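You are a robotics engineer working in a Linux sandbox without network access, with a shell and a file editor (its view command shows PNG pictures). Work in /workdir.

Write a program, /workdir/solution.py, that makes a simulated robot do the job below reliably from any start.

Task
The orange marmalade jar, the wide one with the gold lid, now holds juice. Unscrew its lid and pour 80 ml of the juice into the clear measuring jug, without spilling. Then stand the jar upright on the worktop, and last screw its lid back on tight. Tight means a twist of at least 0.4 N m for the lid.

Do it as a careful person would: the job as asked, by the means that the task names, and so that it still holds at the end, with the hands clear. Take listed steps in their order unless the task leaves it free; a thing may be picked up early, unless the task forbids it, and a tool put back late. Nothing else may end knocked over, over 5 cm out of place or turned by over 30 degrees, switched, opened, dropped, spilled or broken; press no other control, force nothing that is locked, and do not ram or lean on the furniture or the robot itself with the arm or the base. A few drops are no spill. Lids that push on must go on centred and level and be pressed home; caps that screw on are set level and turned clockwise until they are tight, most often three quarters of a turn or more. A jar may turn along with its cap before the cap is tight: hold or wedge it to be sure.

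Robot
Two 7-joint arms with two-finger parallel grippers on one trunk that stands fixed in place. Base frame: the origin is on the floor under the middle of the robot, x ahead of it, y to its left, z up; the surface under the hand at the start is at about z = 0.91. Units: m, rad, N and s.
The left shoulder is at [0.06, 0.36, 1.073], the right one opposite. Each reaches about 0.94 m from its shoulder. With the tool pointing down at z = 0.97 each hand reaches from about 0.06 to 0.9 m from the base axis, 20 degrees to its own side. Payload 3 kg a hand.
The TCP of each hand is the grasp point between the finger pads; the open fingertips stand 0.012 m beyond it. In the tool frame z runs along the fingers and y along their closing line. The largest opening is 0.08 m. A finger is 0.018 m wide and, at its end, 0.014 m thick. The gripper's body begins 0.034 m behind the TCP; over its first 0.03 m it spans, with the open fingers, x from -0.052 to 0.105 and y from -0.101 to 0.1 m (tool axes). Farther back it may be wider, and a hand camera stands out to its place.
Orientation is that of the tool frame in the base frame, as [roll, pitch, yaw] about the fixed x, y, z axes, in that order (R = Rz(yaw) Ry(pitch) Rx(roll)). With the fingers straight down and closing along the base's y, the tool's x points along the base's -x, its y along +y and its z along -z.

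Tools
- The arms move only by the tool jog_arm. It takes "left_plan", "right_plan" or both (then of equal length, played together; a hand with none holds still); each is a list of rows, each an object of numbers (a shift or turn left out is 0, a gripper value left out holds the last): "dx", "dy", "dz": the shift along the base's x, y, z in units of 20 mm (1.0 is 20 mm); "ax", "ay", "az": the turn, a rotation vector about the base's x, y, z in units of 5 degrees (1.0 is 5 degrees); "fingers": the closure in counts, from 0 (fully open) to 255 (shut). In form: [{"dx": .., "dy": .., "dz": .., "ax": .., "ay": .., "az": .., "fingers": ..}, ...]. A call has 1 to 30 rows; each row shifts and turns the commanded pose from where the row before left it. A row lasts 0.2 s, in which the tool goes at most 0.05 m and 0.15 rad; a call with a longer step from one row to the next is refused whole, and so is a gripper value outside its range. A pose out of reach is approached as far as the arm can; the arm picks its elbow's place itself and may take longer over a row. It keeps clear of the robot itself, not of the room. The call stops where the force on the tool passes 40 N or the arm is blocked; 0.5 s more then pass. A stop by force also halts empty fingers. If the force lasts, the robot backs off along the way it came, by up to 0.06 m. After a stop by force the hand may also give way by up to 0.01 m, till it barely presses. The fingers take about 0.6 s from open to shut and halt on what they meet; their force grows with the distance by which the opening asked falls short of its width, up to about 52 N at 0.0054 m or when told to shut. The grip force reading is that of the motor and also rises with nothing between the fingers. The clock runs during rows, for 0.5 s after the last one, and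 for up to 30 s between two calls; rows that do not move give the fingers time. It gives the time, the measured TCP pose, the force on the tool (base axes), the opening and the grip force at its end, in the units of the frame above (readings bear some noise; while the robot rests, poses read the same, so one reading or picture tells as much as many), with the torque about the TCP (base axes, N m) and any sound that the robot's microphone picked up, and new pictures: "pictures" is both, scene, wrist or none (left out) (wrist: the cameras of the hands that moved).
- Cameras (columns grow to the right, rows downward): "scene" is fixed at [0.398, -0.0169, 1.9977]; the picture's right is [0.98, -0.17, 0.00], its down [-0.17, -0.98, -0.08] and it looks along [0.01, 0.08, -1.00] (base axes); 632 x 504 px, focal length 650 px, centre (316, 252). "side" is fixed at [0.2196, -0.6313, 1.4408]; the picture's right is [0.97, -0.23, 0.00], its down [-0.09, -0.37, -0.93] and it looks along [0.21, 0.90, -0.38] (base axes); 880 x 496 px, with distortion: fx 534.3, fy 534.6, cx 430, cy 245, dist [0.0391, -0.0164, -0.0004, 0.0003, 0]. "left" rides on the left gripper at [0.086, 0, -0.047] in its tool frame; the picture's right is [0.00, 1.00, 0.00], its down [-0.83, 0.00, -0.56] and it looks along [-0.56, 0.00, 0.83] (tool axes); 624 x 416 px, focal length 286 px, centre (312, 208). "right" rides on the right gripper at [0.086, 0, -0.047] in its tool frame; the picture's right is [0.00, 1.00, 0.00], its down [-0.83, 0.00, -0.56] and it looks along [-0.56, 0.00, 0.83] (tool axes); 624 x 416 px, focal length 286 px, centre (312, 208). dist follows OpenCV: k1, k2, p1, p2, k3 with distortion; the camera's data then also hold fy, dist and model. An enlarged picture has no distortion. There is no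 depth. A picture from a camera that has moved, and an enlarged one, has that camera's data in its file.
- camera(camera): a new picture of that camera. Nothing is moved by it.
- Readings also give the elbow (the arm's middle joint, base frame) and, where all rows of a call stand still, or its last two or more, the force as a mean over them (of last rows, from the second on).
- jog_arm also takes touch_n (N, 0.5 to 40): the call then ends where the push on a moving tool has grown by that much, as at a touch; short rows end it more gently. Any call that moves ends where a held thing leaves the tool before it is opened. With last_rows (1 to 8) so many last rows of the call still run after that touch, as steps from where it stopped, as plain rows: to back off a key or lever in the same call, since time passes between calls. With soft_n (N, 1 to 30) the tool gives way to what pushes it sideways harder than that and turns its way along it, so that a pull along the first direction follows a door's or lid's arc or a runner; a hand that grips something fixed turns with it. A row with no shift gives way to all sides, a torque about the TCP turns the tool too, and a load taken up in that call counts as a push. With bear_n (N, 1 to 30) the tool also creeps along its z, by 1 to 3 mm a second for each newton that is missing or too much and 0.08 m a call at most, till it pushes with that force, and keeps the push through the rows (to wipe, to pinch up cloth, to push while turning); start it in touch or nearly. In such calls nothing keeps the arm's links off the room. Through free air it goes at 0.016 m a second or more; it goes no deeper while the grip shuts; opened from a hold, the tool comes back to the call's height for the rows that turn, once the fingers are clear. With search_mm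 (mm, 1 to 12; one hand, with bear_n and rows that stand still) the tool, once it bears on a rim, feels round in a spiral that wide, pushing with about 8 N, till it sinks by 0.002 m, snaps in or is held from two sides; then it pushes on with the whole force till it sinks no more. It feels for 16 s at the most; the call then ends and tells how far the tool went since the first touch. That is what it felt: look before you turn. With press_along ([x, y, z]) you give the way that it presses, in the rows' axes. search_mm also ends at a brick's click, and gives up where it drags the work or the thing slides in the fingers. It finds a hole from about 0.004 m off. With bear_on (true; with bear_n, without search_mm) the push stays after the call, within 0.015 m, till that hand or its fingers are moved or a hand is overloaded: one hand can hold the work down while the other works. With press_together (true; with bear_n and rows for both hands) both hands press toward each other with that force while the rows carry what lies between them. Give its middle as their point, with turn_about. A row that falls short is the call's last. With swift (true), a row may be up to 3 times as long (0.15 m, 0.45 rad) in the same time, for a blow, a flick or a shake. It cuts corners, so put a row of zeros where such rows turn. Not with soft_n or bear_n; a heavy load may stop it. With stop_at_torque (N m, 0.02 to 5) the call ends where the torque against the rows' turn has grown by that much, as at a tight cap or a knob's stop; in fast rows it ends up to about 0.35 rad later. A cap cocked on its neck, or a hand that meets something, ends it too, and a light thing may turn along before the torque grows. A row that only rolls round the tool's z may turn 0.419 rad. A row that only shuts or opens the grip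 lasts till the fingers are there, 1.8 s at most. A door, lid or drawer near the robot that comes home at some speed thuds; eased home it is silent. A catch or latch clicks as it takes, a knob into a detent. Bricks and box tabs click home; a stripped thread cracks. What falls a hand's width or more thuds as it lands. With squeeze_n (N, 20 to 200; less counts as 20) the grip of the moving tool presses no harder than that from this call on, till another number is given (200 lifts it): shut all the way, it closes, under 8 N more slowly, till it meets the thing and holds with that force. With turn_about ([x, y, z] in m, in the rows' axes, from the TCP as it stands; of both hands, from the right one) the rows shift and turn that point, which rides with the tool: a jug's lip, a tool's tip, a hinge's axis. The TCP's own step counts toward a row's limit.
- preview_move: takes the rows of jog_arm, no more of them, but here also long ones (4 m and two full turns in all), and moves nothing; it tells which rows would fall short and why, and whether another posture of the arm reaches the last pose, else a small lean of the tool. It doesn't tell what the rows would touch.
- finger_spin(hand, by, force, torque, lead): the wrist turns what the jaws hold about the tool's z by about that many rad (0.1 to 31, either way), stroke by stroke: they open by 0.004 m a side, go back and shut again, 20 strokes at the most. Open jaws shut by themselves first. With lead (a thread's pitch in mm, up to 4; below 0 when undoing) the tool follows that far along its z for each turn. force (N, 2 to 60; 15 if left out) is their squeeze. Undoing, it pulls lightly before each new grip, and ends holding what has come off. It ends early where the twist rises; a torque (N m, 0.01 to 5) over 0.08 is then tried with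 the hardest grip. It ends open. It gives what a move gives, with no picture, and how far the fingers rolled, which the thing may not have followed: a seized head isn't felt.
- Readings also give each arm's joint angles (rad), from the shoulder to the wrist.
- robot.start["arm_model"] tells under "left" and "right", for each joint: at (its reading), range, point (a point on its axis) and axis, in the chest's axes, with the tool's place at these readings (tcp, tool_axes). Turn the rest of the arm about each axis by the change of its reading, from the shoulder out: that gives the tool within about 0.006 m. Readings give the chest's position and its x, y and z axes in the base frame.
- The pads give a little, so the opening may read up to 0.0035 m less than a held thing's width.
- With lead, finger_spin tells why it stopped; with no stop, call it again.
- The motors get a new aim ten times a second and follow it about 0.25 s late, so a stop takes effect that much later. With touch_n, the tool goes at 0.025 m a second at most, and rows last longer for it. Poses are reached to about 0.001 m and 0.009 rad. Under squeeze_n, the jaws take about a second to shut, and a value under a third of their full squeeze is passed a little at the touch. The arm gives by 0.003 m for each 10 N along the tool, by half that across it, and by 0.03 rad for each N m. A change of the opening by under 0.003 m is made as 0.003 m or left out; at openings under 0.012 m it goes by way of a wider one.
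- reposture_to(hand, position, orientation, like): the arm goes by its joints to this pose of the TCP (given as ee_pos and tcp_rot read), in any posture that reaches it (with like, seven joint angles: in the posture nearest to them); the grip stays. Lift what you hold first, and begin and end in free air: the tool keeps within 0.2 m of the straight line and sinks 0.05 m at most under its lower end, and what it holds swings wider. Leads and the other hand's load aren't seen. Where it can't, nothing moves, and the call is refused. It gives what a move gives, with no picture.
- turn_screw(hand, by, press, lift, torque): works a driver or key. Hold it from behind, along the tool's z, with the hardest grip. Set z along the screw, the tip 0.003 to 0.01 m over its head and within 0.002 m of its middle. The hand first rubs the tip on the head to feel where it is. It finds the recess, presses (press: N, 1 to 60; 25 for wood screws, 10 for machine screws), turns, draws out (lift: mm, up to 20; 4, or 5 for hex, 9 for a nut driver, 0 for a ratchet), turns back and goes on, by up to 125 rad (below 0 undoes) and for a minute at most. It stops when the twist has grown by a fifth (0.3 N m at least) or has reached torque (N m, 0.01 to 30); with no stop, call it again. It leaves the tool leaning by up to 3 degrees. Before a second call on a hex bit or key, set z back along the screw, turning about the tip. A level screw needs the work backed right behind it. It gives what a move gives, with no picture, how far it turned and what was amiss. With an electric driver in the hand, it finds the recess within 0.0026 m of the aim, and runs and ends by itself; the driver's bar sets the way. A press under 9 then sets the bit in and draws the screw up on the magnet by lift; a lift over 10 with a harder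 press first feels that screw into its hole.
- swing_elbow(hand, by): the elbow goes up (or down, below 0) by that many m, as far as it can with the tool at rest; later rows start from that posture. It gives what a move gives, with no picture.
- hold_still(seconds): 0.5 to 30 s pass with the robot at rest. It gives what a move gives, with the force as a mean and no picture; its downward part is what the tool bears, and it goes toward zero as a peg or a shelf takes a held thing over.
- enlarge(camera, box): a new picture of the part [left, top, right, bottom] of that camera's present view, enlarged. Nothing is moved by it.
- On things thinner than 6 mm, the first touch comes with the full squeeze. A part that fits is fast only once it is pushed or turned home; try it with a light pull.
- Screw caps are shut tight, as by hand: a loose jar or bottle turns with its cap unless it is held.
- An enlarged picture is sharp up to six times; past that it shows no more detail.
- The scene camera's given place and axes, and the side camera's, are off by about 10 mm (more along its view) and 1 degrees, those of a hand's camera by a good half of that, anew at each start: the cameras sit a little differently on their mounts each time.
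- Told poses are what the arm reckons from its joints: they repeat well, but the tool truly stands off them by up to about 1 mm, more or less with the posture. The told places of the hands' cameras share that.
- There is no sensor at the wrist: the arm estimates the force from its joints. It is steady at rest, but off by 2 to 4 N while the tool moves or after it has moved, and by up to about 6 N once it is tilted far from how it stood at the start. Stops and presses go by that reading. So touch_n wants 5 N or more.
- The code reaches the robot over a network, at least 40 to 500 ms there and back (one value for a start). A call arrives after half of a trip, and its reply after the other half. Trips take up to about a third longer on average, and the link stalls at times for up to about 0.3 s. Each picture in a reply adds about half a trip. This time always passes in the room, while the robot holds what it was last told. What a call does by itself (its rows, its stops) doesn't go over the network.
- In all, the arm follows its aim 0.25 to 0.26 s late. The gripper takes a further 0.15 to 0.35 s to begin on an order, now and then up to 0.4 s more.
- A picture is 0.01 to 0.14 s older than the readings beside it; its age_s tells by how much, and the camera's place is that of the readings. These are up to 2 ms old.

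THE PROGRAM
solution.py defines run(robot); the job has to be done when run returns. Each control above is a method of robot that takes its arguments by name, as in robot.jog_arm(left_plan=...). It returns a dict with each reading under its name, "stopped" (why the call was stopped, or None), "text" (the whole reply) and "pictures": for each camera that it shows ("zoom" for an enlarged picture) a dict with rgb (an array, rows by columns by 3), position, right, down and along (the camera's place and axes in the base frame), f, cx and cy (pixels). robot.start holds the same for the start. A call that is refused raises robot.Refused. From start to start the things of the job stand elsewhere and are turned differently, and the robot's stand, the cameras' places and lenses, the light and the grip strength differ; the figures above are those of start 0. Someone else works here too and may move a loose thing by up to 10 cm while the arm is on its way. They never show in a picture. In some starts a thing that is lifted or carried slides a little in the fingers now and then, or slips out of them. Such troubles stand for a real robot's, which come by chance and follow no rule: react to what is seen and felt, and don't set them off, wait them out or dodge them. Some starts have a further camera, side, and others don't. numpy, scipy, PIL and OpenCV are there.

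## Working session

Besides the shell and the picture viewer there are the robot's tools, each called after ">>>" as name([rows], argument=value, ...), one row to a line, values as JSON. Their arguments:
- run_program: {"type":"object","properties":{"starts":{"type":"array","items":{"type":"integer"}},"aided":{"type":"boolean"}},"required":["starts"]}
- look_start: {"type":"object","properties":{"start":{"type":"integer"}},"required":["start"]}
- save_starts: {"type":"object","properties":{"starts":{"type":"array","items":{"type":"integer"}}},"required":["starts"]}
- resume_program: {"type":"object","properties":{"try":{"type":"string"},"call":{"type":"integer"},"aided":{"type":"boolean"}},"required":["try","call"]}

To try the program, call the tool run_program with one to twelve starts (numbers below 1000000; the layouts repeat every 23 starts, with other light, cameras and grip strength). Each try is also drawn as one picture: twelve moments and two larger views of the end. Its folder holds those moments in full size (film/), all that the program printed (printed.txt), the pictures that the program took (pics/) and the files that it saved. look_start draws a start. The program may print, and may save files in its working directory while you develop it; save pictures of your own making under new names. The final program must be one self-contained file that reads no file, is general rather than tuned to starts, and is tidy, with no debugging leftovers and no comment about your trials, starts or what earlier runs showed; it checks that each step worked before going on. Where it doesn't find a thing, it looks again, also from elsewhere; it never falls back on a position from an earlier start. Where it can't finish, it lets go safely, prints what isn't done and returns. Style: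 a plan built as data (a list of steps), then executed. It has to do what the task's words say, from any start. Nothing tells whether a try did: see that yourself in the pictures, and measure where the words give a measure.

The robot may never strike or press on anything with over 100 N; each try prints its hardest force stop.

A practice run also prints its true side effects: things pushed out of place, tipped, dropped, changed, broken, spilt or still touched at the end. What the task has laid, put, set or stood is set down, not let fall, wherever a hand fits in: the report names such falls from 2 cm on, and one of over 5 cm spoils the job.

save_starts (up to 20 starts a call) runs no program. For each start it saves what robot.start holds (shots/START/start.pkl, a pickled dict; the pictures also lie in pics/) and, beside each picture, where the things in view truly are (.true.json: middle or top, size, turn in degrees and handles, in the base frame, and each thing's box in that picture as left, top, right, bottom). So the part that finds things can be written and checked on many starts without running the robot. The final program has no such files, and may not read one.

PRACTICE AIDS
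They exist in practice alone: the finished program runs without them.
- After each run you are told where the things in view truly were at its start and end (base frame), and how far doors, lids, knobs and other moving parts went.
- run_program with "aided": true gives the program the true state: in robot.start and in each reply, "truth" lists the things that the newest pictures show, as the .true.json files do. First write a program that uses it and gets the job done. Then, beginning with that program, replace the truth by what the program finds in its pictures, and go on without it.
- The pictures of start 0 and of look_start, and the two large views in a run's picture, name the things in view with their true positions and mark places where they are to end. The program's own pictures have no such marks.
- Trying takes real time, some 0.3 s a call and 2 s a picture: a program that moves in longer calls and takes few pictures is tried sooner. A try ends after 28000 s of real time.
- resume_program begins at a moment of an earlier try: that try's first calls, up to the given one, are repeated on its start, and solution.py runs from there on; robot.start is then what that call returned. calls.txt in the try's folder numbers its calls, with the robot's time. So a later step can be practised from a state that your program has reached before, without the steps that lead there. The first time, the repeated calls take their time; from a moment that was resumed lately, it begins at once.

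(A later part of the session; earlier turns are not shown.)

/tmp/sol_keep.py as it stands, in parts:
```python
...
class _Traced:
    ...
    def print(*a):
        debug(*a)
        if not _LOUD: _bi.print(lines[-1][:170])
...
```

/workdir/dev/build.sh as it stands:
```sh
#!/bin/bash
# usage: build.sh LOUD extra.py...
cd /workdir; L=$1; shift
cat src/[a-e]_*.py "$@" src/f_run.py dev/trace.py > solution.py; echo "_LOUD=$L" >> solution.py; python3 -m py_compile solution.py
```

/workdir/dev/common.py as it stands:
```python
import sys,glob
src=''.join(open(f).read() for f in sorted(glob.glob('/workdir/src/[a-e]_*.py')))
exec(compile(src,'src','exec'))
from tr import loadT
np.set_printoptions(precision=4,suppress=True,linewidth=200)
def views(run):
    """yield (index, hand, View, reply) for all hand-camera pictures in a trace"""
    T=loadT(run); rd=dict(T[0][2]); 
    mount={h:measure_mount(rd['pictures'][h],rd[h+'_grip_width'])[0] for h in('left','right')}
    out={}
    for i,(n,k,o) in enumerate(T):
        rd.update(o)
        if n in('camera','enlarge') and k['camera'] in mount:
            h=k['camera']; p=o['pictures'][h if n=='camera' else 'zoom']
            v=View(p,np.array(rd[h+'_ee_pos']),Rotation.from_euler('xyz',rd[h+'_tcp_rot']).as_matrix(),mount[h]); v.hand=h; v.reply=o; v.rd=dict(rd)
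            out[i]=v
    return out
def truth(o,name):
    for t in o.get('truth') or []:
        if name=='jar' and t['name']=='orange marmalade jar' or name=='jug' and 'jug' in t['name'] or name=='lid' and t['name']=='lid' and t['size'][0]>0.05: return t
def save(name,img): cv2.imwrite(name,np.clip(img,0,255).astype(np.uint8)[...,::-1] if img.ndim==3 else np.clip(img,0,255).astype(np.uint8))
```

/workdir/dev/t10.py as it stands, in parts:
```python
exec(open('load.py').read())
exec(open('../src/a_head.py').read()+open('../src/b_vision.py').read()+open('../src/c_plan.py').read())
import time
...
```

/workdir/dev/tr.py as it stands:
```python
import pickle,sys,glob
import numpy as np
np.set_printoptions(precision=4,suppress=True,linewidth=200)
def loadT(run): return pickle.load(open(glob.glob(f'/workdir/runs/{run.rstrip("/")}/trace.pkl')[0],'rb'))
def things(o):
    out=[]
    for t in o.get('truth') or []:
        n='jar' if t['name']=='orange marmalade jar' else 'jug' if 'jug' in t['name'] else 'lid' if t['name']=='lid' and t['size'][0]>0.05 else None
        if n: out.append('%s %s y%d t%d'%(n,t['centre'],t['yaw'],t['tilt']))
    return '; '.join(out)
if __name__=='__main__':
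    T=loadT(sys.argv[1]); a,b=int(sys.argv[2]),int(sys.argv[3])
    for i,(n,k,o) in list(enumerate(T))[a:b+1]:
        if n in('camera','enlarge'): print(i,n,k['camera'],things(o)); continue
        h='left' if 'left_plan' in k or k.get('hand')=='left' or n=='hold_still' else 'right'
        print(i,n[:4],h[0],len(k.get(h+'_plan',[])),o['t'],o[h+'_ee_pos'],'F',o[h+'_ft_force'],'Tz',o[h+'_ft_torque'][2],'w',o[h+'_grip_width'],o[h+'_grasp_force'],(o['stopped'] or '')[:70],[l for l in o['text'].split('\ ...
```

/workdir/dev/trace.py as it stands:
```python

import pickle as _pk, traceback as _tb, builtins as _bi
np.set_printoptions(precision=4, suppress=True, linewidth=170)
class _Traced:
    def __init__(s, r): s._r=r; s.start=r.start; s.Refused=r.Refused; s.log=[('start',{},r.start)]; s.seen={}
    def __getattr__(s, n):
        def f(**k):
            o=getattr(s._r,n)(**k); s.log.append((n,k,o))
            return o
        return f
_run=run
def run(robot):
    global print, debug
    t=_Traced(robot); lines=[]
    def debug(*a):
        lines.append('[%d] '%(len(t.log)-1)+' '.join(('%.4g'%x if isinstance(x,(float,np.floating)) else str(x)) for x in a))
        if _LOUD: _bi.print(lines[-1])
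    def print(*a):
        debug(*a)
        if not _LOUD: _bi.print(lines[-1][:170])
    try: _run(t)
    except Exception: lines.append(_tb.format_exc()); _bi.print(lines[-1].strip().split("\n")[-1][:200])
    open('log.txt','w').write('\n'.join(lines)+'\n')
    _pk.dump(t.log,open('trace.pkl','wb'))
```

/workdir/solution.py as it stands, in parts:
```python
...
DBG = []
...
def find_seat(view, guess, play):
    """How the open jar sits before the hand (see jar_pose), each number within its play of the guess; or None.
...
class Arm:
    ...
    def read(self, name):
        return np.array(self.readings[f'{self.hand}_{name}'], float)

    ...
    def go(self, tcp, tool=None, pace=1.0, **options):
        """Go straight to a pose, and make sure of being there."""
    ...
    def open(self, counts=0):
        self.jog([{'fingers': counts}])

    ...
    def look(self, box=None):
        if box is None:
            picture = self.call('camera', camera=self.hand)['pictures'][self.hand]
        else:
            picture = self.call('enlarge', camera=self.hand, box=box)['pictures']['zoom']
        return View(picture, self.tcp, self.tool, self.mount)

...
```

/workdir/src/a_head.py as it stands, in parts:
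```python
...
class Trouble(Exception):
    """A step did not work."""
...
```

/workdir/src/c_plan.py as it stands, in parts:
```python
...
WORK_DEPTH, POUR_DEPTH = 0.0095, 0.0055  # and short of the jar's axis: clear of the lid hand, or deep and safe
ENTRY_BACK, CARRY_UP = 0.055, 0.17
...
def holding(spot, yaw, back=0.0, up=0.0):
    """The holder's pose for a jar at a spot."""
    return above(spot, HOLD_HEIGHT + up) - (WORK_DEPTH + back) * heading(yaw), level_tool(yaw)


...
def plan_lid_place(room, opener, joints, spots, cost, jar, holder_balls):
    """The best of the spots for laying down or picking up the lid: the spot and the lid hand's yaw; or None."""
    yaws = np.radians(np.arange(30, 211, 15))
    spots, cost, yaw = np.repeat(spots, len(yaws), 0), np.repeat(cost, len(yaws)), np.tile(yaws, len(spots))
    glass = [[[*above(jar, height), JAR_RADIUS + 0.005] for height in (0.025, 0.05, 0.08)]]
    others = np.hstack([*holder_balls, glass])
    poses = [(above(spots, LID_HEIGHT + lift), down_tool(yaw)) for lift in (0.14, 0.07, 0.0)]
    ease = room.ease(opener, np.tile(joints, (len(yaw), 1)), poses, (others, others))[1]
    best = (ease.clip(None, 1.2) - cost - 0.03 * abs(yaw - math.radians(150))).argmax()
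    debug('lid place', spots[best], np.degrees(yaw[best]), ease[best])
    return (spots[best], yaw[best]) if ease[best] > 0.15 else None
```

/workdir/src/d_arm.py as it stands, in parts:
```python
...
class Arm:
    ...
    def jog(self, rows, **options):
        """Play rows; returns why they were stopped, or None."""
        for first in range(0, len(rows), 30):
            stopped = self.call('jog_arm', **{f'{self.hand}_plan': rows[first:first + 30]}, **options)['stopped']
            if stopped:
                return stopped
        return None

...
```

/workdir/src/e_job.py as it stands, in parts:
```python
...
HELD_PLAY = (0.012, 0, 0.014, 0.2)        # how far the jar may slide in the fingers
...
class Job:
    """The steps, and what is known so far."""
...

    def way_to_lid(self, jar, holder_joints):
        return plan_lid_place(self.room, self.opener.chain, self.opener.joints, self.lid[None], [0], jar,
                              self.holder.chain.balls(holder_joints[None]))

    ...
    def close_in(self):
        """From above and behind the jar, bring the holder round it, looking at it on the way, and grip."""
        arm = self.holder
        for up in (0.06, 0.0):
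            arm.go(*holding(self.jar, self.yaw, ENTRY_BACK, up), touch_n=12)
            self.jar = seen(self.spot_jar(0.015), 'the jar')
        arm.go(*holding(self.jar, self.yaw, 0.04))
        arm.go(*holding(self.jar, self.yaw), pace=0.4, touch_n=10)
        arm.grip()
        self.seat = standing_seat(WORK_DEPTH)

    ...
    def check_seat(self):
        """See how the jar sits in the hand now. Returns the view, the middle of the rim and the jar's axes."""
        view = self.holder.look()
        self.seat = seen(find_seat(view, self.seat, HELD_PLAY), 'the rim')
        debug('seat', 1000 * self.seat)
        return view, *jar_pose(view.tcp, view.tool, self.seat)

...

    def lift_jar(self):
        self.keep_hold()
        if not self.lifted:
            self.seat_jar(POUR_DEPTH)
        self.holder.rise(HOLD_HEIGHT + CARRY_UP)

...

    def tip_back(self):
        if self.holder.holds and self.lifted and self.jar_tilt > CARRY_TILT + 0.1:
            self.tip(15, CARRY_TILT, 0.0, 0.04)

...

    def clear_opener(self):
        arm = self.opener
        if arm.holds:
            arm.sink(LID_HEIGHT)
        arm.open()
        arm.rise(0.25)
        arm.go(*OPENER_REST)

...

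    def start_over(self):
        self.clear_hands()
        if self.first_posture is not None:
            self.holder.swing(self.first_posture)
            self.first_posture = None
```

>>> run_program(starts=[42,6,50,51,52,53,54,55,56,57,58,59])

```text
start 42: the program ran to its end; ended at 397 s after 193 calls; force stops 0; side effects: none; picture: runs/039_start42/film.png
truly, at the start (base frame, m): orange marmalade jar middle [0.278, -0.133, 0.961], turned 68.0 degrees; measuring jug middle [0.393, 0.102, 0.982], turned -137.0 degrees; main worktop top [0.69, -0.014, 0.91], turned 90.0 degrees; lid middle [0.496, -0.48, 1.004], turned 110.0 degrees; blender plug middle [0.58, 0.047, 0.978], turned 0.0 degrees; spice jar middle [0.496, -0.48, 0.96], turned 110.0 degrees
truly, at the end (base frame, m): orange marmalade jar middle [0.3, -0.119, 0.961], turned 68.0 degrees; measuring jug middle [0.393, 0.102, 0.982], turned -137.0 degrees; main worktop top [0.69, -0.014, 0.91], turned 90.0 degrees; lid middle [0.3, -0.119, 1.01], turned 158.0 degrees; blender plug middle [0.58, 0.047, 0.978], turned 0.0 degrees
truly, parts that move: dial turns from 0 (shut) to 355 (open) degrees: 0 at the start, 0 to 0 on the way, 0 at the end; blender rotor turns from 0 (shut) to 360 (open) degrees: 0 at the start, 0 to 0 on the way, 0 at the end
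[193] Done: 78 ml poured, and the jar is shut.

start 6: the program ran to its end; ended at 428 s after 201 calls; force stops 0; side effects: none; picture: runs/039_start6/film.png
truly, at the start (base frame, m): orange marmalade jar middle [0.419, 0.163, 0.961], turned 139.0 degrees; measuring jug middle [0.343, 0.385, 0.982], turned -78.0 degrees; main worktop top [0.69, 0.236, 0.91], turned 90.0 degrees; lid middle [0.419, 0.163, 1.009], turned 139.0 degrees; lid middle [0.565, -0.105, 1.004], turned 110.0 degrees; blender plug middle [0.58, 0.297, 0.978], turned 0.0 degrees
truly, at the end (base frame, m): orange marmalade jar middle [0.414, 0.021, 0.961], turned 140.0 degrees; measuring jug middle [0.343, 0.385, 0.982], turned -78.0 degrees; main worktop top [0.69, 0.236, 0.91], turned 90.0 degrees; lid middle [0.414, 0.021, 1.009], turned -132.0 degrees; blender plug middle [0.58, 0.297, 0.978], turned 0.0 degrees
truly, parts that move: blender rotor turns from 0 (shut) to 360 (open) degrees: 0 at the start, 0 to 0 on the way, 0 at the end; front right burner knob turns from 0 (shut) to 245 (open) degrees: 230 at the start, 230 to 230 on the way, 230 at the end; dial turns from 0 (shut) to 355 (open) degrees: 0 at the start, 0 to 0 on the way, 0 at the end; back right burner knob turns from 0 (shut) to 245 (open) degrees: 0 at the start, 0 to 0 on the way, 0 at the end
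[201] Done: 80 ml poured, and the jar is shut.

start 50: the program ran to its end; ended at 389 s after 202 calls; force stops 0; side effects: none; picture: runs/039_start50/film.png
truly, at the start (base frame, m): orange marmalade jar middle [0.564, -0.121, 0.961], turned 23.0 degrees; measuring jug middle [0.43, 0.148, 0.982], turned -40.0 degrees; main worktop top [0.69, 0.236, 0.91], turned 90.0 degrees; lid middle [0.564, -0.121, 1.009], turned 23.0 degrees; lid middle [0.677, -0.23, 1.004], turned 110.0 degrees; spice jar middle [0.677, -0.23, 0.96], turned 110.0 degrees; blender plug middle [0.58, 0.297, 0.978], turned 0.0 degrees; salt shaker middle [0.762, -0.3, 0.954], turned 90.0 degrees; blender rotor middle [0.643, 0.004, 0.942], turned to 0.0 degrees (shut 0.0, open 360.0); potato masher middle [0.888, -0.166, 0.939], turned 102.0 degrees
truly, at the end (base frame, m): orange marmalade jar middle [0.481, -0.12, 0.961], turned 23.0 degrees; measuring jug middle [0.43, 0.148, 0.982], turned -40.0 degrees; main worktop top [0.69, 0.236, 0.91], turned 90.0 degrees; lid middle [0.481, -0.12, 1.009], turned 115.0 degrees; blender plug middle [0.58, 0.297, 0.978], turned 0.0 degrees
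truly, parts that move: blender rotor turns from 0 (shut) to 360 (open) degrees: 0 at the start, 0 to 0 on the way, 0 at the end; front right burner knob turns from 0 (shut) to 245 (open) degrees: 230 at the start, 230 to 230 on the way, 230 at the end; blender button slides from 0 (shut) to 3 (open) mm: -0 at the start, -0 to -0 on the way, -0 at the end; back right burner knob turns from 0 (shut) to 245 (open) degrees: 0 at the start, 0 to 0 on the way, 0 at the end
[202] Done: 82 ml poured, and the jar is shut.

start 51: the program ran to its end; ended at 384 s after 199 calls; force stops 0; side effects: none; picture: runs/039_start51/film.png
truly, at the start (base frame, m): orange marmalade jar middle [0.477, -0.148, 0.961], turned -93.0 degrees; measuring jug middle [0.437, 0.065, 0.982], turned -39.0 degrees; main worktop top [0.69, 0.186, 0.91], turned 90.0 degrees; lid middle [0.565, -0.203, 1.004], turned 110.0 degrees; lid middle [0.477, -0.148, 1.009], turned -93.0 degrees; blender plug middle [0.58, 0.247, 0.978], turned 0.0 degrees; spice jar middle [0.565, -0.203, 0.96], turned 110.0 degrees; salt shaker middle [0.65, -0.273, 0.954], turned 90.0 degrees; blender rotor middle [0.643, -0.046, 0.942], turned to 0.0 degrees (shut 0.0, open 360.0); potato masher middle [0.888, -0.216, 0.939], turned 102.0 degrees
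truly, at the end (base frame, m): orange marmalade jar middle [0.388, -0.176, 0.961], turned -85.0 degrees; measuring jug middle [0.437, 0.065, 0.982], turned -39.0 degrees; main worktop top [0.69, 0.186, 0.91], turned 90.0 degrees; lid middle [0.388, -0.176, 1.009], turned -80.0 degrees; blender plug middle [0.58, 0.247, 0.978], turned 0.0 degrees; lid middle [0.565, -0.203, 1.004], turned 110.0 degrees
truly, parts that move: blender rotor turns from 0 (shut) to 360 (open) degrees: 0 at the start, 0 to 0 on the way, 0 at the end; front right burner knob turns from 0 (shut) to 245 (open) degrees: 230 at the start, 230 to 230 on the way, 230 at the end; back right burner knob turns from 0 (shut) to 245 (open) degrees: 0 at the start, 0 to 0 on the way, 0 at the end
[199] Done: 80 ml poured, and the jar is shut.

start 52: the program ran to its end; ended at 400 s after 202 calls; force stops 0; side effects: none; picture: runs/039_start52/film.png
truly, at the start (base frame, m): orange marmalade jar middle [0.419, 0.163, 0.961], turned 139.0 degrees; measuring jug middle [0.343, 0.385, 0.982], turned -78.0 degrees; main worktop top [0.69, 0.236, 0.91], turned 90.0 degrees; lid middle [0.419, 0.163, 1.009], turned 139.0 degrees; lid middle [0.565, -0.105, 1.004], turned 110.0 degrees; spice jar middle [0.565, -0.105, 0.96], turned 110.0 degrees
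truly, at the end (base frame, m): orange marmalade jar middle [0.419, 0.06, 0.961], turned 138.0 degrees; measuring jug middle [0.343, 0.385, 0.982], turned -78.0 degrees; main worktop top [0.69, 0.236, 0.91], turned 90.0 degrees; lid middle [0.419, 0.06, 1.009], turned -148.0 degrees; blender plug middle [0.58, 0.297, 0.978], turned 0.0 degrees
truly, parts that move: blender rotor turns from 0 (shut) to 360 (open) degrees: 0 at the start, 0 to 0 on the way, 0 at the end; dial turns from 0 (shut) to 355 (open) degrees: 0 at the start, 0 to 0 on the way, 0 at the end; front right burner knob turns from 0 (shut) to 245 (open) degrees: 230 at the start, 230 to 230 on the way, 230 at the end; back right burner knob turns from 0 (shut) to 245 (open) degrees: 0 at the start, 0 to 0 on the way, 0 at the end
[202] Done: 79 ml poured, and the jar is shut.

start 53: the program ran to its end; ended at 428 s after 192 calls; force stops 0; side effects: none; picture: runs/039_start53/film.png
truly, at the start (base frame, m): orange marmalade jar middle [0.658, -0.111, 0.961], turned 74.0 degrees; measuring jug middle [0.41, 0.117, 0.982], turned -140.0 degrees; main worktop top [0.79, 0.086, 0.91], turned 90.0 degrees; blender plug middle [0.68, 0.147, 0.978], turned 0.0 degrees; lid middle [0.658, -0.111, 1.009], turned 74.0 degrees; lid middle [0.665, -0.215, 1.004], turned 110.0 degrees; spice jar middle [0.665, -0.215, 0.96], turned 110.0 degrees
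truly, at the end (base frame, m): orange marmalade jar middle [0.51, -0.155, 0.961], turned 71.0 degrees; measuring jug middle [0.41, 0.117, 0.982], turned -140.0 degrees; main worktop top [0.79, 0.086, 0.91], turned 90.0 degrees; lid middle [0.51, -0.155, 1.01], turned 167.0 degrees
truly, parts that move: blender rotor turns from 0 (shut) to 360 (open) degrees: 0 at the start, 0 to 0 on the way, 0 at the end; blender button slides from 0 (shut) to 3 (open) mm: -0 at the start, -0 to -0 on the way, -0 at the end
[192] Done: 82 ml poured, and the jar is shut.

start 54: the program ran to its end; ended at 381 s after 196 calls; force stops 0; side effects: none; picture: runs/039_start54/film.png
truly, at the start (base frame, m): orange marmalade jar middle [0.55, -0.035, 0.961], turned 154.0 degrees; measuring jug middle [0.315, 0.3, 0.982], turned -39.0 degrees; main worktop top [0.69, 0.136, 0.91], turned 90.0 degrees; lid middle [0.55, -0.035, 1.009], turned 154.0 degrees; blender plug middle [0.58, 0.197, 0.978], turned 0.0 degrees; lid middle [0.565, -0.284, 1.004], turned 110.0 degrees; dial middle [0.57, 0.58, 0.958], turned to 0.0 degrees (shut 0.0, open 355.0); blender rotor middle [0.643, -0.096, 0.942], turned to 0.0 degrees (shut 0.0, open 360.0); spice jar middle [0.565, -0.284, 0.96], turned 110.0 degrees
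truly, at the end (base frame, m): orange marmalade jar middle [0.479, -0.119, 0.961], turned 153.0 degrees; measuring jug middle [0.315, 0.3, 0.982], turned -39.0 degrees; main worktop top [0.69, 0.136, 0.91], turned 90.0 degrees; blender plug middle [0.58, 0.197, 0.978], turned 0.0 degrees; lid middle [0.479, -0.119, 1.01], turned -112.0 degrees
truly, parts that move: dial turns from 0 (shut) to 355 (open) degrees: 0 at the start, 0 to 0 on the way, 0 at the end; blender rotor turns from 0 (shut) to 360 (open) degrees: 0 at the start, 0 to 0 on the way, 0 at the end; blender button slides from 0 (shut) to 3 (open) mm: -0 at the start, -0 to -0 on the way, -0 at the end; front right burner knob turns from 0 (shut) to 245 (open) degrees: 230 at the start, 230 to 230 on the way, 230 at the end
[196] Done: 83 ml poured, and the jar is shut.

start 55: the program ran to its end; ended at 405 s after 184 calls; force stops 0; side effects: none; picture: runs/039_start55/film.png
truly, at the start (base frame, m): orange marmalade jar middle [0.349, -0.02, 0.961], turned 155.0 degrees; measuring jug middle [0.388, 0.538, 0.982], turned 64.0 degrees; main worktop top [0.69, 0.186, 0.91], turned 90.0 degrees; lid middle [0.565, -0.119, 1.004], turned 110.0 degrees; lid middle [0.349, -0.02, 1.009], turned 155.0 degrees; dial middle [0.57, 0.63, 0.958], turned to 0.0 degrees (shut 0.0, open 355.0); blender plug middle [0.58, 0.247, 0.978], turned 0.0 degrees; spice jar middle [0.565, -0.119, 0.96], turned 110.0 degrees; kitchen timer middle [0.57, 0.63, 0.927], turned 30.0 degrees; blender rotor middle [0.643, -0.046, 0.942], turned to 0.0 degrees (shut 0.0, open 360.0); salt shaker middle [0.65, -0.189, 0.954], turned 90.0 degrees
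truly, at the end (base frame, m): orange marmalade jar middle [0.35, -0.02, 0.961], turned 162.0 degrees; measuring jug middle [0.388, 0.538, 0.982], turned 64.0 degrees; main worktop top [0.69, 0.186, 0.91], turned 90.0 degrees; blender plug middle [0.58, 0.247, 0.978], turned 0.0 degrees; dial middle [0.57, 0.63, 0.958], turned to 0.0 degrees (shut 0.0, open 355.0); lid middle [0.35, -0.02, 1.009], turned 160.0 degrees; kitchen timer middle [0.57, 0.63, 0.927], turned 30.0 degrees
truly, parts that move: dial turns from 0 (shut) to 355 (open) degrees: 0 at the start, 0 to 0 on the way, 0 at the end; blender rotor turns from 0 (shut) to 360 (open) degrees: 0 at the start, 0 to 0 on the way, 0 at the end; front right burner knob turns from 0 (shut) to 245 (open) degrees: 230 at the start, 230 to 230 on the way, 230 at the end
[184] Done: 77 ml poured, and the jar is shut.

start 56: the program ran to its end; ended at 365 s after 191 calls; force stops 0; side effects: none; picture: runs/039_start56/film.png
truly, at the start (base frame, m): orange marmalade jar middle [0.419, -0.161, 0.961], turned -67.0 degrees; measuring jug middle [0.402, 0.183, 0.982], turned 54.0 degrees; main worktop top [0.69, 0.186, 0.91], turned 90.0 degrees; lid middle [0.674, -0.28, 1.004], turned 110.0 degrees; lid middle [0.419, -0.161, 1.009], turned -67.0 degrees; spice jar middle [0.674, -0.28, 0.96], turned 110.0 degrees; blender plug middle [0.58, 0.247, 0.978], turned 0.0 degrees; salt shaker middle [0.759, -0.35, 0.954], turned 90.0 degrees; front right burner knob middle [0.567, -0.515, 0.926], turned to 230.0 degrees (shut 0.0, open 245.0); blender rotor middle [0.643, -0.046, 0.942], turned to 0.0 degrees (shut 0.0, open 360.0)
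truly, at the end (base frame, m): orange marmalade jar middle [0.359, -0.151, 0.961], turned -67.0 degrees; measuring jug middle [0.402, 0.183, 0.982], turned 54.0 degrees; main worktop top [0.69, 0.186, 0.91], turned 90.0 degrees; lid middle [0.359, -0.151, 1.01], turned -63.0 degrees; blender rotor middle [0.643, -0.046, 0.942], turned to 0.0 degrees (shut 0.0, open 360.0); blender plug middle [0.58, 0.247, 0.978], turned 0.0 degrees; lid middle [0.674, -0.28, 1.004], turned 110.0 degrees
truly, parts that move: front right burner knob turns from 0 (shut) to 245 (open) degrees: 230 at the start, 230 to 230 on the way, 230 at the end; blender rotor turns from 0 (shut) to 360 (open) degrees: 0 at the start, 0 to 0 on the way, 0 at the end; back right burner knob turns from 0 (shut) to 245 (open) degrees: 0 at the start, 0 to 0 on the way, 0 at the end
[191] Done: 78 ml poured, and the jar is shut.

start 57: the program ran to its end; ended at 401 s after 209 calls; force stops 0; side effects: none; picture: runs/039_start57/film.png
truly, at the start (base frame, m): orange marmalade jar middle [0.275, -0.057, 0.961], turned -105.0 degrees; measuring jug middle [0.323, 0.103, 0.982], turned -21.0 degrees; main worktop top [0.69, 0.186, 0.91], turned 90.0 degrees; blender plug middle [0.58, 0.247, 0.978], turned 0.0 degrees; lid middle [0.565, -0.223, 1.004], turned 110.0 degrees; lid middle [0.275, -0.057, 1.009], turned -105.0 degrees; spice jar middle [0.565, -0.223, 0.96], turned 110.0 degrees
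truly, at the end (base frame, m): orange marmalade jar middle [0.329, -0.148, 0.961], turned -109.0 degrees; measuring jug middle [0.323, 0.103, 0.982], turned -21.0 degrees; main worktop top [0.69, 0.186, 0.91], turned 90.0 degrees; lid middle [0.329, -0.148, 1.009], turned -20.0 degrees; lid middle [0.565, -0.223, 1.004], turned 110.0 degrees; blender rotor middle [0.643, -0.046, 0.942], turned to 0.0 degrees (shut 0.0, open 360.0); blender plug middle [0.58, 0.247, 0.978], turned 0.0 degrees; spice jar middle [0.565, -0.223, 0.96], turned 110.0 degrees; salt shaker middle [0.65, -0.293, 0.954], turned 90.0 degrees
truly, parts that move: blender rotor turns from 0 (shut) to 360 (open) degrees: 0 at the start, 0 to 0 on the way, 0 at the end; front right burner knob turns from 0 (shut) to 245 (open) degrees: 230 at the start, 230 to 230 on the way, 230 at the end; back right burner knob turns from 0 (shut) to 245 (open) degrees: 0 at the start, 0 to 0 on the way, 0 at the end
[209] Done: 81 ml poured, and the jar is shut.

start 58: the program ran to its end; ended at 443 s after 220 calls; force stops 0; side effects: none; picture: runs/039_start58/film.png
truly, at the start (base frame, m): orange marmalade jar middle [0.427, -0.165, 0.961], turned 28.0 degrees; measuring jug middle [0.365, 0.248, 0.982], turned 28.0 degrees; main worktop top [0.74, 0.136, 0.91], turned 90.0 degrees; lid middle [0.427, -0.165, 1.009], turned 28.0 degrees; lid middle [0.615, -0.384, 1.004], turned 110.0 degrees; spice jar middle [0.615, -0.384, 0.96], turned 110.0 degrees; blender plug middle [0.63, 0.197, 0.978], turned 0.0 degrees
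truly, at the end (base frame, m): orange marmalade jar middle [0.39, -0.119, 0.961], turned 21.0 degrees; measuring jug middle [0.365, 0.248, 0.982], turned 28.0 degrees; main worktop top [0.74, 0.136, 0.91], turned 90.0 degrees; lid middle [0.39, -0.119, 1.009], turned 102.0 degrees; blender plug middle [0.63, 0.197, 0.978], turned 0.0 degrees
truly, parts that move: blender rotor turns from 0 (shut) to 360 (open) degrees: 0 at the start, 0 to 0 on the way, 0 at the end; front right burner knob turns from 0 (shut) to 245 (open) degrees: 230 at the start, 230 to 230 on the way, 230 at the end; blender button slides from 0 (shut) to 3 (open) mm: -0 at the start, -0 to -0 on the way, -0 at the end
[220] Done: 80 ml poured, and the jar is shut.

start 59: the program ran to its end; ended at 400 s after 196 calls; force stops 0; side effects: none; picture: runs/039_start59/film.png
truly, at the start (base frame, m): orange marmalade jar middle [0.274, -0.198, 0.961], turned 119.0 degrees; measuring jug middle [0.36, 0.351, 0.982], turned 85.0 degrees; main worktop top [0.69, 0.186, 0.91], turned 90.0 degrees; lid middle [0.663, -0.28, 1.004], turned 110.0 degrees; blender plug middle [0.58, 0.247, 0.978], turned 0.0 degrees; spice jar middle [0.663, -0.28, 0.96], turned 110.0 degrees; lid middle [0.274, -0.198, 1.009], turned 119.0 degrees; blender rotor middle [0.643, -0.046, 0.942], turned to 0.0 degrees (shut 0.0, open 360.0)
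truly, at the end (base frame, m): orange marmalade jar middle [0.331, -0.149, 0.961], turned 119.0 degrees; measuring jug middle [0.36, 0.351, 0.982], turned 85.0 degrees; main worktop top [0.69, 0.186, 0.91], turned 90.0 degrees; blender plug middle [0.58, 0.247, 0.978], turned 0.0 degrees; lid middle [0.331, -0.149, 1.009], turned 119.0 degrees
truly, parts that move: blender rotor turns from 0 (shut) to 360 (open) degrees: 0 at the start, 0 to 0 on the way, 0 at the end; front right burner knob turns from 0 (shut) to 245 (open) degrees: 230 at the start, 230 to 230 on the way, 230 at the end; back right burner knob turns from 0 (shut) to 245 (open) degrees: 0 at the start, 0 to 0 on the way, 0 at the end; dial turns from 0 (shut) to 355 (open) degrees: 0 at the start, 0 to 0 on the way, 0 at the end
[196] Done: 80 ml poured, and the jar is shut.
```

```bash
cd /workdir/dev; python3 t31.py 039 | awk '{printf "%s g%s t%.1f; ",$1,$3,$5*1.337}'; echo; python3 - <<'E'
from tr import loadT
import glob,re,collections
C=collections.Counter()
for r in sorted(glob.glob('/workdir/runs/03[389]_*')):
    for n,k,o in loadT(r.split('/')[-1]):
        for m in re.findall(r'(?i)(?:sound|heard|microphone)[^\n]*',o.get('text','') or ''): C[r.split('/')[-1],m[:70]]+=1
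print(C)
E
for r in ../runs/039_*; do grep "] turned" $r/log.txt | tail -1 | awk '{printf "%s(%s,%s) ", $(NF-3),$(NF-2),$(NF-1)}'; done; echo; grep -h "shut off" ../runs/03[389]_*/log.txt | sed 's/.*by \[//; s/\]//' | awk '{printf "%.1f/%.2f ",$3,$4}'
cat > inject.py <<'E'

import random as _rnd
def _off(d):
    a=_rnd.SystemRandom().uniform(0,6.28); return d*np.array([math.cos(a),math.sin(a)])
def _once(name,act,after=True):
    old=getattr(Job,name); done=[]
    def new(job,*a):
        if not after and not done: done.append(1); act(job)
        r=old(job,*a)
        if after and not done: done.append(1); act(job)
        return r
    setattr(Job,name,new)
def _jar(job): job.jar=job.jar+_off(0.05); print('inject jar',job.jar)
def _jug(job): job.room.jug=job.room.jug+_off(0.08); print('inject jug',job.room.jug)
def _lid(job): job.lid=job.lid+_off(0.06); print('inject lid',job.lid)
_once('hold_jar',_jar,False); _once('lift_jar',_jug); _once('stand_jar',_lid)
_t=Job.tighten; _d=[]
def _tight(job,axis):
    if not _d:
        _d.append(1); job.opener.jog([{'az':-1}]*16,bear_n=5); raise Trouble('injected')
    return _t(job,axis)
Job.tighten=_tight
E
cd ..; dev/build.sh False dev/inject.py
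```

```text
039_start42 g77.6 t76.1; 039_start50 g82.5 t82.5; 039_start51 g80.1 t77.0; 039_start52 g78.8 t79.6; 039_start53 g82.5 t81.7; 039_start54 g83.2 t82.8; 039_start55 g77.1 t76.9; 039_start56 g78.3 t76.7; 039_start57 g81.1 t77.3; 039_start58 g80.1 t79.7; 039_start59 g80.1 t79.0; 039_start6 g80.2 t79.0; 
Counter()
0.825(0.76,-0.93) 0.88(0.98,-1.26) 0.87(1.06,-0.94) 0.61(0.62,-0.91) 0.815(0.58,-0.18) 0.865(0.72,-0.43) 0.715(0.72,-0.53) 0.805(0.78,-1.28) 0.945(0.86,-0.95) 0.82(0.79,-0.71) 1.125(1.23,-1.26) 0.91(0.85,-0.72) 
-0.5/0.76 -0.4/0.76 -0.3/0.71 0.1/0.81 -0.6/0.81 -0.7/0.72 -0.2/0.78 -0.4/0.78 -0.2/0.85 0.0/0.82 -0.0/0.88 -0.1/0.86 -0.3/0.83 0.2/0.89 -0.2/0.78 -0.1/0.85 -0.3/0.82 -0.2/0.65 -0.2/0.82 -0.1/0.76 -0.3/0.71 -0.3/0.79 0.5/0.82 -0.3/0.71 -0.4/0.60 -0.4/0.75 -0.2/0.83 -0.3/0.81 0.2/0.86 -0.0/0.82 -0.1/0.85 -0.3/0.78 
```

>>> run_program(starts=[3,9,11,14], aided=true)

```text
start 3: the program ran to its end; ended at 539 s after 258 calls; force stops 0; side effects: none; picture: runs/040_start3/film.png
truly, at the start (base frame, m): orange marmalade jar middle [0.469, -0.037, 0.961], turned 37.0 degrees; measuring jug middle [0.354, 0.324, 0.982], turned -29.0 degrees; main worktop top [0.69, 0.186, 0.91], turned 90.0 degrees; lid middle [0.469, -0.037, 1.009], turned 36.0 degrees; lid middle [0.565, -0.189, 1.004], turned 110.0 degrees; blender plug middle [0.58, 0.247, 0.978], turned 0.0 degrees; spice jar middle [0.565, -0.189, 0.96], turned 110.0 degrees
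truly, at the end (base frame, m): orange marmalade jar middle [0.469, -0.037, 0.961], turned 38.0 degrees; measuring jug middle [0.354, 0.324, 0.982], turned -29.0 degrees; main worktop top [0.69, 0.186, 0.91], turned 90.0 degrees; lid middle [0.469, -0.037, 1.009], turned 133.0 degrees; lid middle [0.565, -0.189, 1.004], turned 110.0 degrees; spice jar middle [0.565, -0.189, 0.96], turned 110.0 degrees; blender rotor middle [0.643, -0.046, 0.942], turned to 0.0 degrees (shut 0.0, open 360.0); blender plug middle [0.58, 0.247, 0.978], turned 0.0 degrees; salt shaker middle [0.65, -0.259, 0.954], turned 90.0 degrees; front right burner knob middle [0.567, -0.515, 0.926], turned to 230.0 degrees (shut 0.0, open 245.0)
truly, parts that move: front right burner knob turns from 0 (shut) to 245 (open) degrees: 230 at the start, 230 to 230 on the way, 230 at the end; blender rotor turns from 0 (shut) to 360 (open) degrees: 0 at the start, 0 to 0 on the way, 0 at the end; dial turns from 0 (shut) to 355 (open) degrees: 0 at the start, 0 to 0 on the way, 0 at the end
[8] inject jar [0.4356 0.0041]
[12] Could not hold the jar: the jar is not to be seen where it was.
[88] inject jug [0.3131 0.2554]
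[142] inject lid [ 0.4622 -0.1821]
[142] Could not screw the lid on tight: the lid is out of reach.
[176] Could not screw the lid on tight: injected.
[258] Done: 80 ml poured, and the jar is shut.

start 9: the program ran to its end; ended at 525 s after 259 calls; force stops 0; side effects: none; picture: runs/040_start9/film.png
truly, at the start (base frame, m): orange marmalade jar middle [0.349, -0.02, 0.961], turned 155.0 degrees; measuring jug middle [0.388, 0.538, 0.982], turned 64.0 degrees; main worktop top [0.69, 0.186, 0.91], turned 90.0 degrees; lid middle [0.565, -0.119, 1.004], turned 110.0 degrees; spice jar middle [0.565, -0.119, 0.96], turned 110.0 degrees; blender rotor middle [0.643, -0.046, 0.942], turned to 0.0 degrees (shut 0.0, open 360.0); salt shaker middle [0.65, -0.189, 0.954], turned 90.0 degrees; lid middle [0.349, -0.02, 1.009], turned 155.0 degrees; blender plug middle [0.58, 0.247, 0.978], turned 0.0 degrees
truly, at the end (base frame, m): orange marmalade jar middle [0.349, -0.021, 0.961], turned 162.0 degrees; measuring jug middle [0.388, 0.538, 0.982], turned 64.0 degrees; main worktop top [0.69, 0.186, 0.91], turned 90.0 degrees; lid middle [0.349, -0.021, 1.01], turned 169.0 degrees; lid middle [0.565, -0.119, 1.004], turned 110.0 degrees; spice jar middle [0.565, -0.119, 0.96], turned 110.0 degrees; blender rotor middle [0.643, -0.046, 0.942], turned to 0.0 degrees (shut 0.0, open 360.0); blender plug middle [0.58, 0.247, 0.978], turned 0.0 degrees; front right burner knob middle [0.567, -0.515, 0.926], turned to 230.0 degrees (shut 0.0, open 245.0); salt shaker middle [0.65, -0.189, 0.954], turned 90.0 degrees
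truly, parts that move: blender rotor turns from 0 (shut) to 360 (open) degrees: 0 at the start, 0 to 0 on the way, 0 at the end; front right burner knob turns from 0 (shut) to 245 (open) degrees: 230 at the start, 230 to 230 on the way, 230 at the end; dial turns from 0 (shut) to 355 (open) degrees: 0 at the start, 0 to 0 on the way, 0 at the end
[8] inject jar [ 0.3897 -0.0539]
[12] Could not hold the jar: the jar is not to be seen where it was.
[80] inject jug [0.4348 0.5801]
[136] inject lid [ 0.3971 -0.2123]
[138] Could not screw the lid on tight: the lid is not to be seen where it was.
[172] Could not screw the lid on tight: injected.
[259] Done: 80 ml poured, and the jar is shut.

start 11: the program ran to its end; ended at 516 s after 264 calls; force stops 0; side effects: none; picture: runs/040_start11/film.png
truly, at the start (base frame, m): orange marmalade jar middle [0.275, -0.057, 0.961], turned -105.0 degrees; measuring jug middle [0.323, 0.103, 0.982], turned -21.0 degrees; main worktop top [0.69, 0.186, 0.91], turned 90.0 degrees; blender plug middle [0.58, 0.247, 0.978], turned 0.0 degrees; lid middle [0.565, -0.223, 1.004], turned 110.0 degrees; lid middle [0.275, -0.057, 1.009], turned -105.0 degrees; spice jar middle [0.565, -0.223, 0.96], turned 110.0 degrees
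truly, at the end (base frame, m): orange marmalade jar middle [0.331, -0.15, 0.961], turned -109.0 degrees; measuring jug middle [0.323, 0.103, 0.982], turned -21.0 degrees; main worktop top [0.69, 0.186, 0.91], turned 90.0 degrees; lid middle [0.331, -0.15, 1.009], turned -98.0 degrees; lid middle [0.565, -0.223, 1.004], turned 110.0 degrees; spice jar middle [0.565, -0.223, 0.96], turned 110.0 degrees; front right burner knob middle [0.567, -0.515, 0.926], turned to 230.0 degrees (shut 0.0, open 245.0); blender rotor middle [0.643, -0.046, 0.942], turned to 0.0 degrees (shut 0.0, open 360.0); back right burner knob middle [0.567, -0.615, 0.926], turned to 0.0 degrees (shut 0.0, open 245.0); salt shaker middle [0.65, -0.293, 0.954], turned 90.0 degrees
truly, parts that move: blender rotor turns from 0 (shut) to 360 (open) degrees: 0 at the start, 0 to 0 on the way, 0 at the end; front right burner knob turns from 0 (shut) to 245 (open) degrees: 230 at the start, 230 to 230 on the way, 230 at the end; back right burner knob turns from 0 (shut) to 245 (open) degrees: 0 at the start, 0 to 0 on the way, 0 at the end
[23] inject jar [ 0.3395 -0.1009]
[27] Could not hold the jar: the jar is not to be seen where it was.
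[96] inject jug [0.252  0.1672]
[149] inject lid [ 0.5108 -0.2874]
[151] Could not screw the lid on tight: the lid is not to be seen where it was.
[186] Could not screw the lid on tight: injected.
[264] Done: 78 ml poured, and the jar is shut.

start 14: the program ran to its end; ended at 482 s after 252 calls; force stops 0; side effects: none; picture: runs/040_start14/film.png
truly, at the start (base frame, m): orange marmalade jar middle [0.39, -0.144, 0.961], turned -5.0 degrees; measuring jug middle [0.513, 0.113, 0.982], turned 25.0 degrees; main worktop top [0.79, -0.014, 0.91], turned 90.0 degrees; lid middle [0.665, -0.312, 1.004], turned 110.0 degrees; spice jar middle [0.665, -0.312, 0.96], turned 110.0 degrees; blender plug middle [0.68, 0.047, 0.978], turned 0.0 degrees; salt shaker middle [0.75, -0.382, 0.954], turned 90.0 degrees; lid middle [0.39, -0.144, 1.009], turned -5.0 degrees; blender rotor middle [0.743, -0.246, 0.942], turned to 0.0 degrees (shut 0.0, open 360.0)
truly, at the end (base frame, m): orange marmalade jar middle [0.388, -0.144, 0.961], turned -14.0 degrees; measuring jug middle [0.513, 0.113, 0.982], turned 25.0 degrees; main worktop top [0.79, -0.014, 0.91], turned 90.0 degrees; lid middle [0.388, -0.144, 1.01], turned 18.0 degrees; lid middle [0.665, -0.312, 1.004], turned 110.0 degrees; spice jar middle [0.665, -0.312, 0.96], turned 110.0 degrees; blender plug middle [0.68, 0.047, 0.978], turned 0.0 degrees
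truly, parts that move: blender rotor turns from 0 (shut) to 360 (open) degrees: 0 at the start, 0 to 0 on the way, 0 at the end; dial turns from 0 (shut) to 355 (open) degrees: 0 at the start, 0 to 0 on the way, 0 at the end
[8] inject jar [ 0.4288 -0.1143]
[12] Could not hold the jar: the jar is not to be seen where it was.
[81] inject jug [0.4443 0.1595]
[143] inject lid [ 0.4529 -0.2107]
[143] Could not screw the lid on tight: the lid is out of reach.
[176] Could not screw the lid on tight: injected.
[252] Done: 79 ml poured, and the jar is shut.
```

```bash
cd /workdir; python3 - <<'E'
def edit(p,*pairs):
    s=open(p).read()
    for a,b in pairs:
        assert s.count(a)==1,a
        s=s.replace(a,b)
    open(p,'w').write(s)
edit('src/c_plan.py',('''the spot and the lid hand's yaw; or None."""
''','''the spot and the lid hand's yaw; or None."""
    if len(spots) == 0:
        return None
'''))
edit('src/e_job.py',('''        arm = self.holder
        self.tip_back()
        arm.go(*holding(self.jar, self.yaw, POUR_DEPTH - WORK_DEPTH, CARRY_UP + 0.03), pace=0.4)
        self.check_seat()
''','''        """Carry the jar over its spot, set it upright however it has slid in the fingers, and lower it by feel."""
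        arm = self.holder
        self.tip_back()
        arm.go(*holding(self.jar, self.yaw, POUR_DEPTH - WORK_DEPTH, CARRY_UP + 0.03), pace=0.4)
        if (seat := find_seat(arm.look(), self.seat, HELD_PLAY)) is not None:
            self.seat = seat
'''),
('''    def lift_jar(self):
''','''    def lift_jar(self):
        """Lift the open jar, with a deep grip, over the height of the jug."""
'''),
('''    def tip_back(self):
''','''    def tip_back(self):
        """Bring the jar back to the tilt at which it is carried."""
'''),
('''    def clear_opener(self):
''','''    def clear_opener(self):
        """Let the lid hand set down what it holds, and take it away."""
'''),
('''    def start_over(self):
''','''    def start_over(self):
        """Let go, and bring the holder back to where it can look over the worktop."""
'''),
('''    def way_to_lid(self, jar, holder_joints):
''','''    def way_to_lid(self, jar, holder_joints):
        """How the lid hand gets at the loose lid (see plan_lid_place) with the jar held at a spot; or None."""
'''),
)
E
cat > dev/build_final.py <<'E'
import glob,re,ast
s=''.join(open(f).read()+'\n' for f in sorted(glob.glob('/workdir/src/[a-f]_*.py')))
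s=''.join(l for l in s.splitlines(True) if not re.match(r'\s*(debug\(|DBG\b)',l))
s=re.sub(r'\n{4,}','\n\n\n',s).rstrip()+'\n'
assert 'DBG' not in s and 'debug' not in s
t=ast.parse(s)
names=[n.id for n in ast.walk(t) if isinstance(n,ast.Name) and isinstance(n.ctx,ast.Load)]+[n.attr for n in ast.walk(t) if isinstance(n,ast.Attribute) and isinstance(n.ctx,ast.Load)]
defs={n.id for n in ast.walk(t) if isinstance(n,ast.Name) and isinstance(n.ctx,ast.Store)}|{n.name for n in ast.walk(t) if isinstance(n,(ast.FunctionDef,ast.ClassDef))}|{n.attr for n in ast.walk(t) if isinstance(n,ast.Attribute) and isinstance(n.ctx,ast.Store)}
print('unused',sorted(d for d in defs if d not in names))
for f in ast.walk(t):
    if isinstance(f,ast.FunctionDef):
        st={n.id for n in ast.walk(f) if isinstance(n,ast.Name) and isinstance(n.ctx,ast.Store)}|{a.arg for a in f.args.args}
        ld={n.id for n in ast.walk(f) if isinstance(n,ast.Name) and isinstance(n.ctx,ast.Load)}
        if st-ld-{'_','self'}: print(f.name,st-ld-{'_'})
print('long',[(i+1,len(l)) for i,l in enumerate(s.split('\n')) if len(l)>120],len(s.split('\n')))
open('/workdir/solution.py','w').write(s)
E
python3 dev/build_final.py; grep -n -B3 -A2 "^# -----" solution.py | head -70; grep -n "box\b\|enlarge" solution.py; cp solution.py /workdir/dev/final_v1.py
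```

```text
unused ['_', '__init__', 'run']
long [(751, 121), (990, 121)] 1297
38-    """A step did not work."""
39-
40-
41:# ---------------------------------------------------------------- geometry
42-
43-def turned(vector):
--
100-    return math.atan(np.clip((level - 0.035) / radius, 0.1, 0.9))
101-
102-
103:# ---------------------------------------------------------------- pictures
104-
105-CAMERA_AT = np.array([0.086, 0.0, -0.0473])
--
414-    return ndimage.binary_closing(largest, iterations=3)
415-
416-
417:# ---------------------------------------------------------------- arms and room
418-
419-HOLD_HEIGHT = 0.0565                     # the holder's TCP over the worktop
--
625-    return (spots[best], yaw[best]) if ease[best] > 0.15 else None
626-
627-
628:# ---------------------------------------------------------------- driving an arm
629-
630-def eased(count):
--
778-        raise Trouble(f'the {self.hand} camera does not show its fingers')
779-
780-
781:# ---------------------------------------------------------------- the job
782-
783-SURVEYS = [([0.29, 0.27], [0.29, -0.09]), ([0.37, 0.37], [0.37, 0.0]),   # places of the left and right camera
761:    def look(self, box=None):
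762:        if box is None:
765:            picture = self.call('enlarge', camera=self.hand, box=box)['pictures']['zoom']
```

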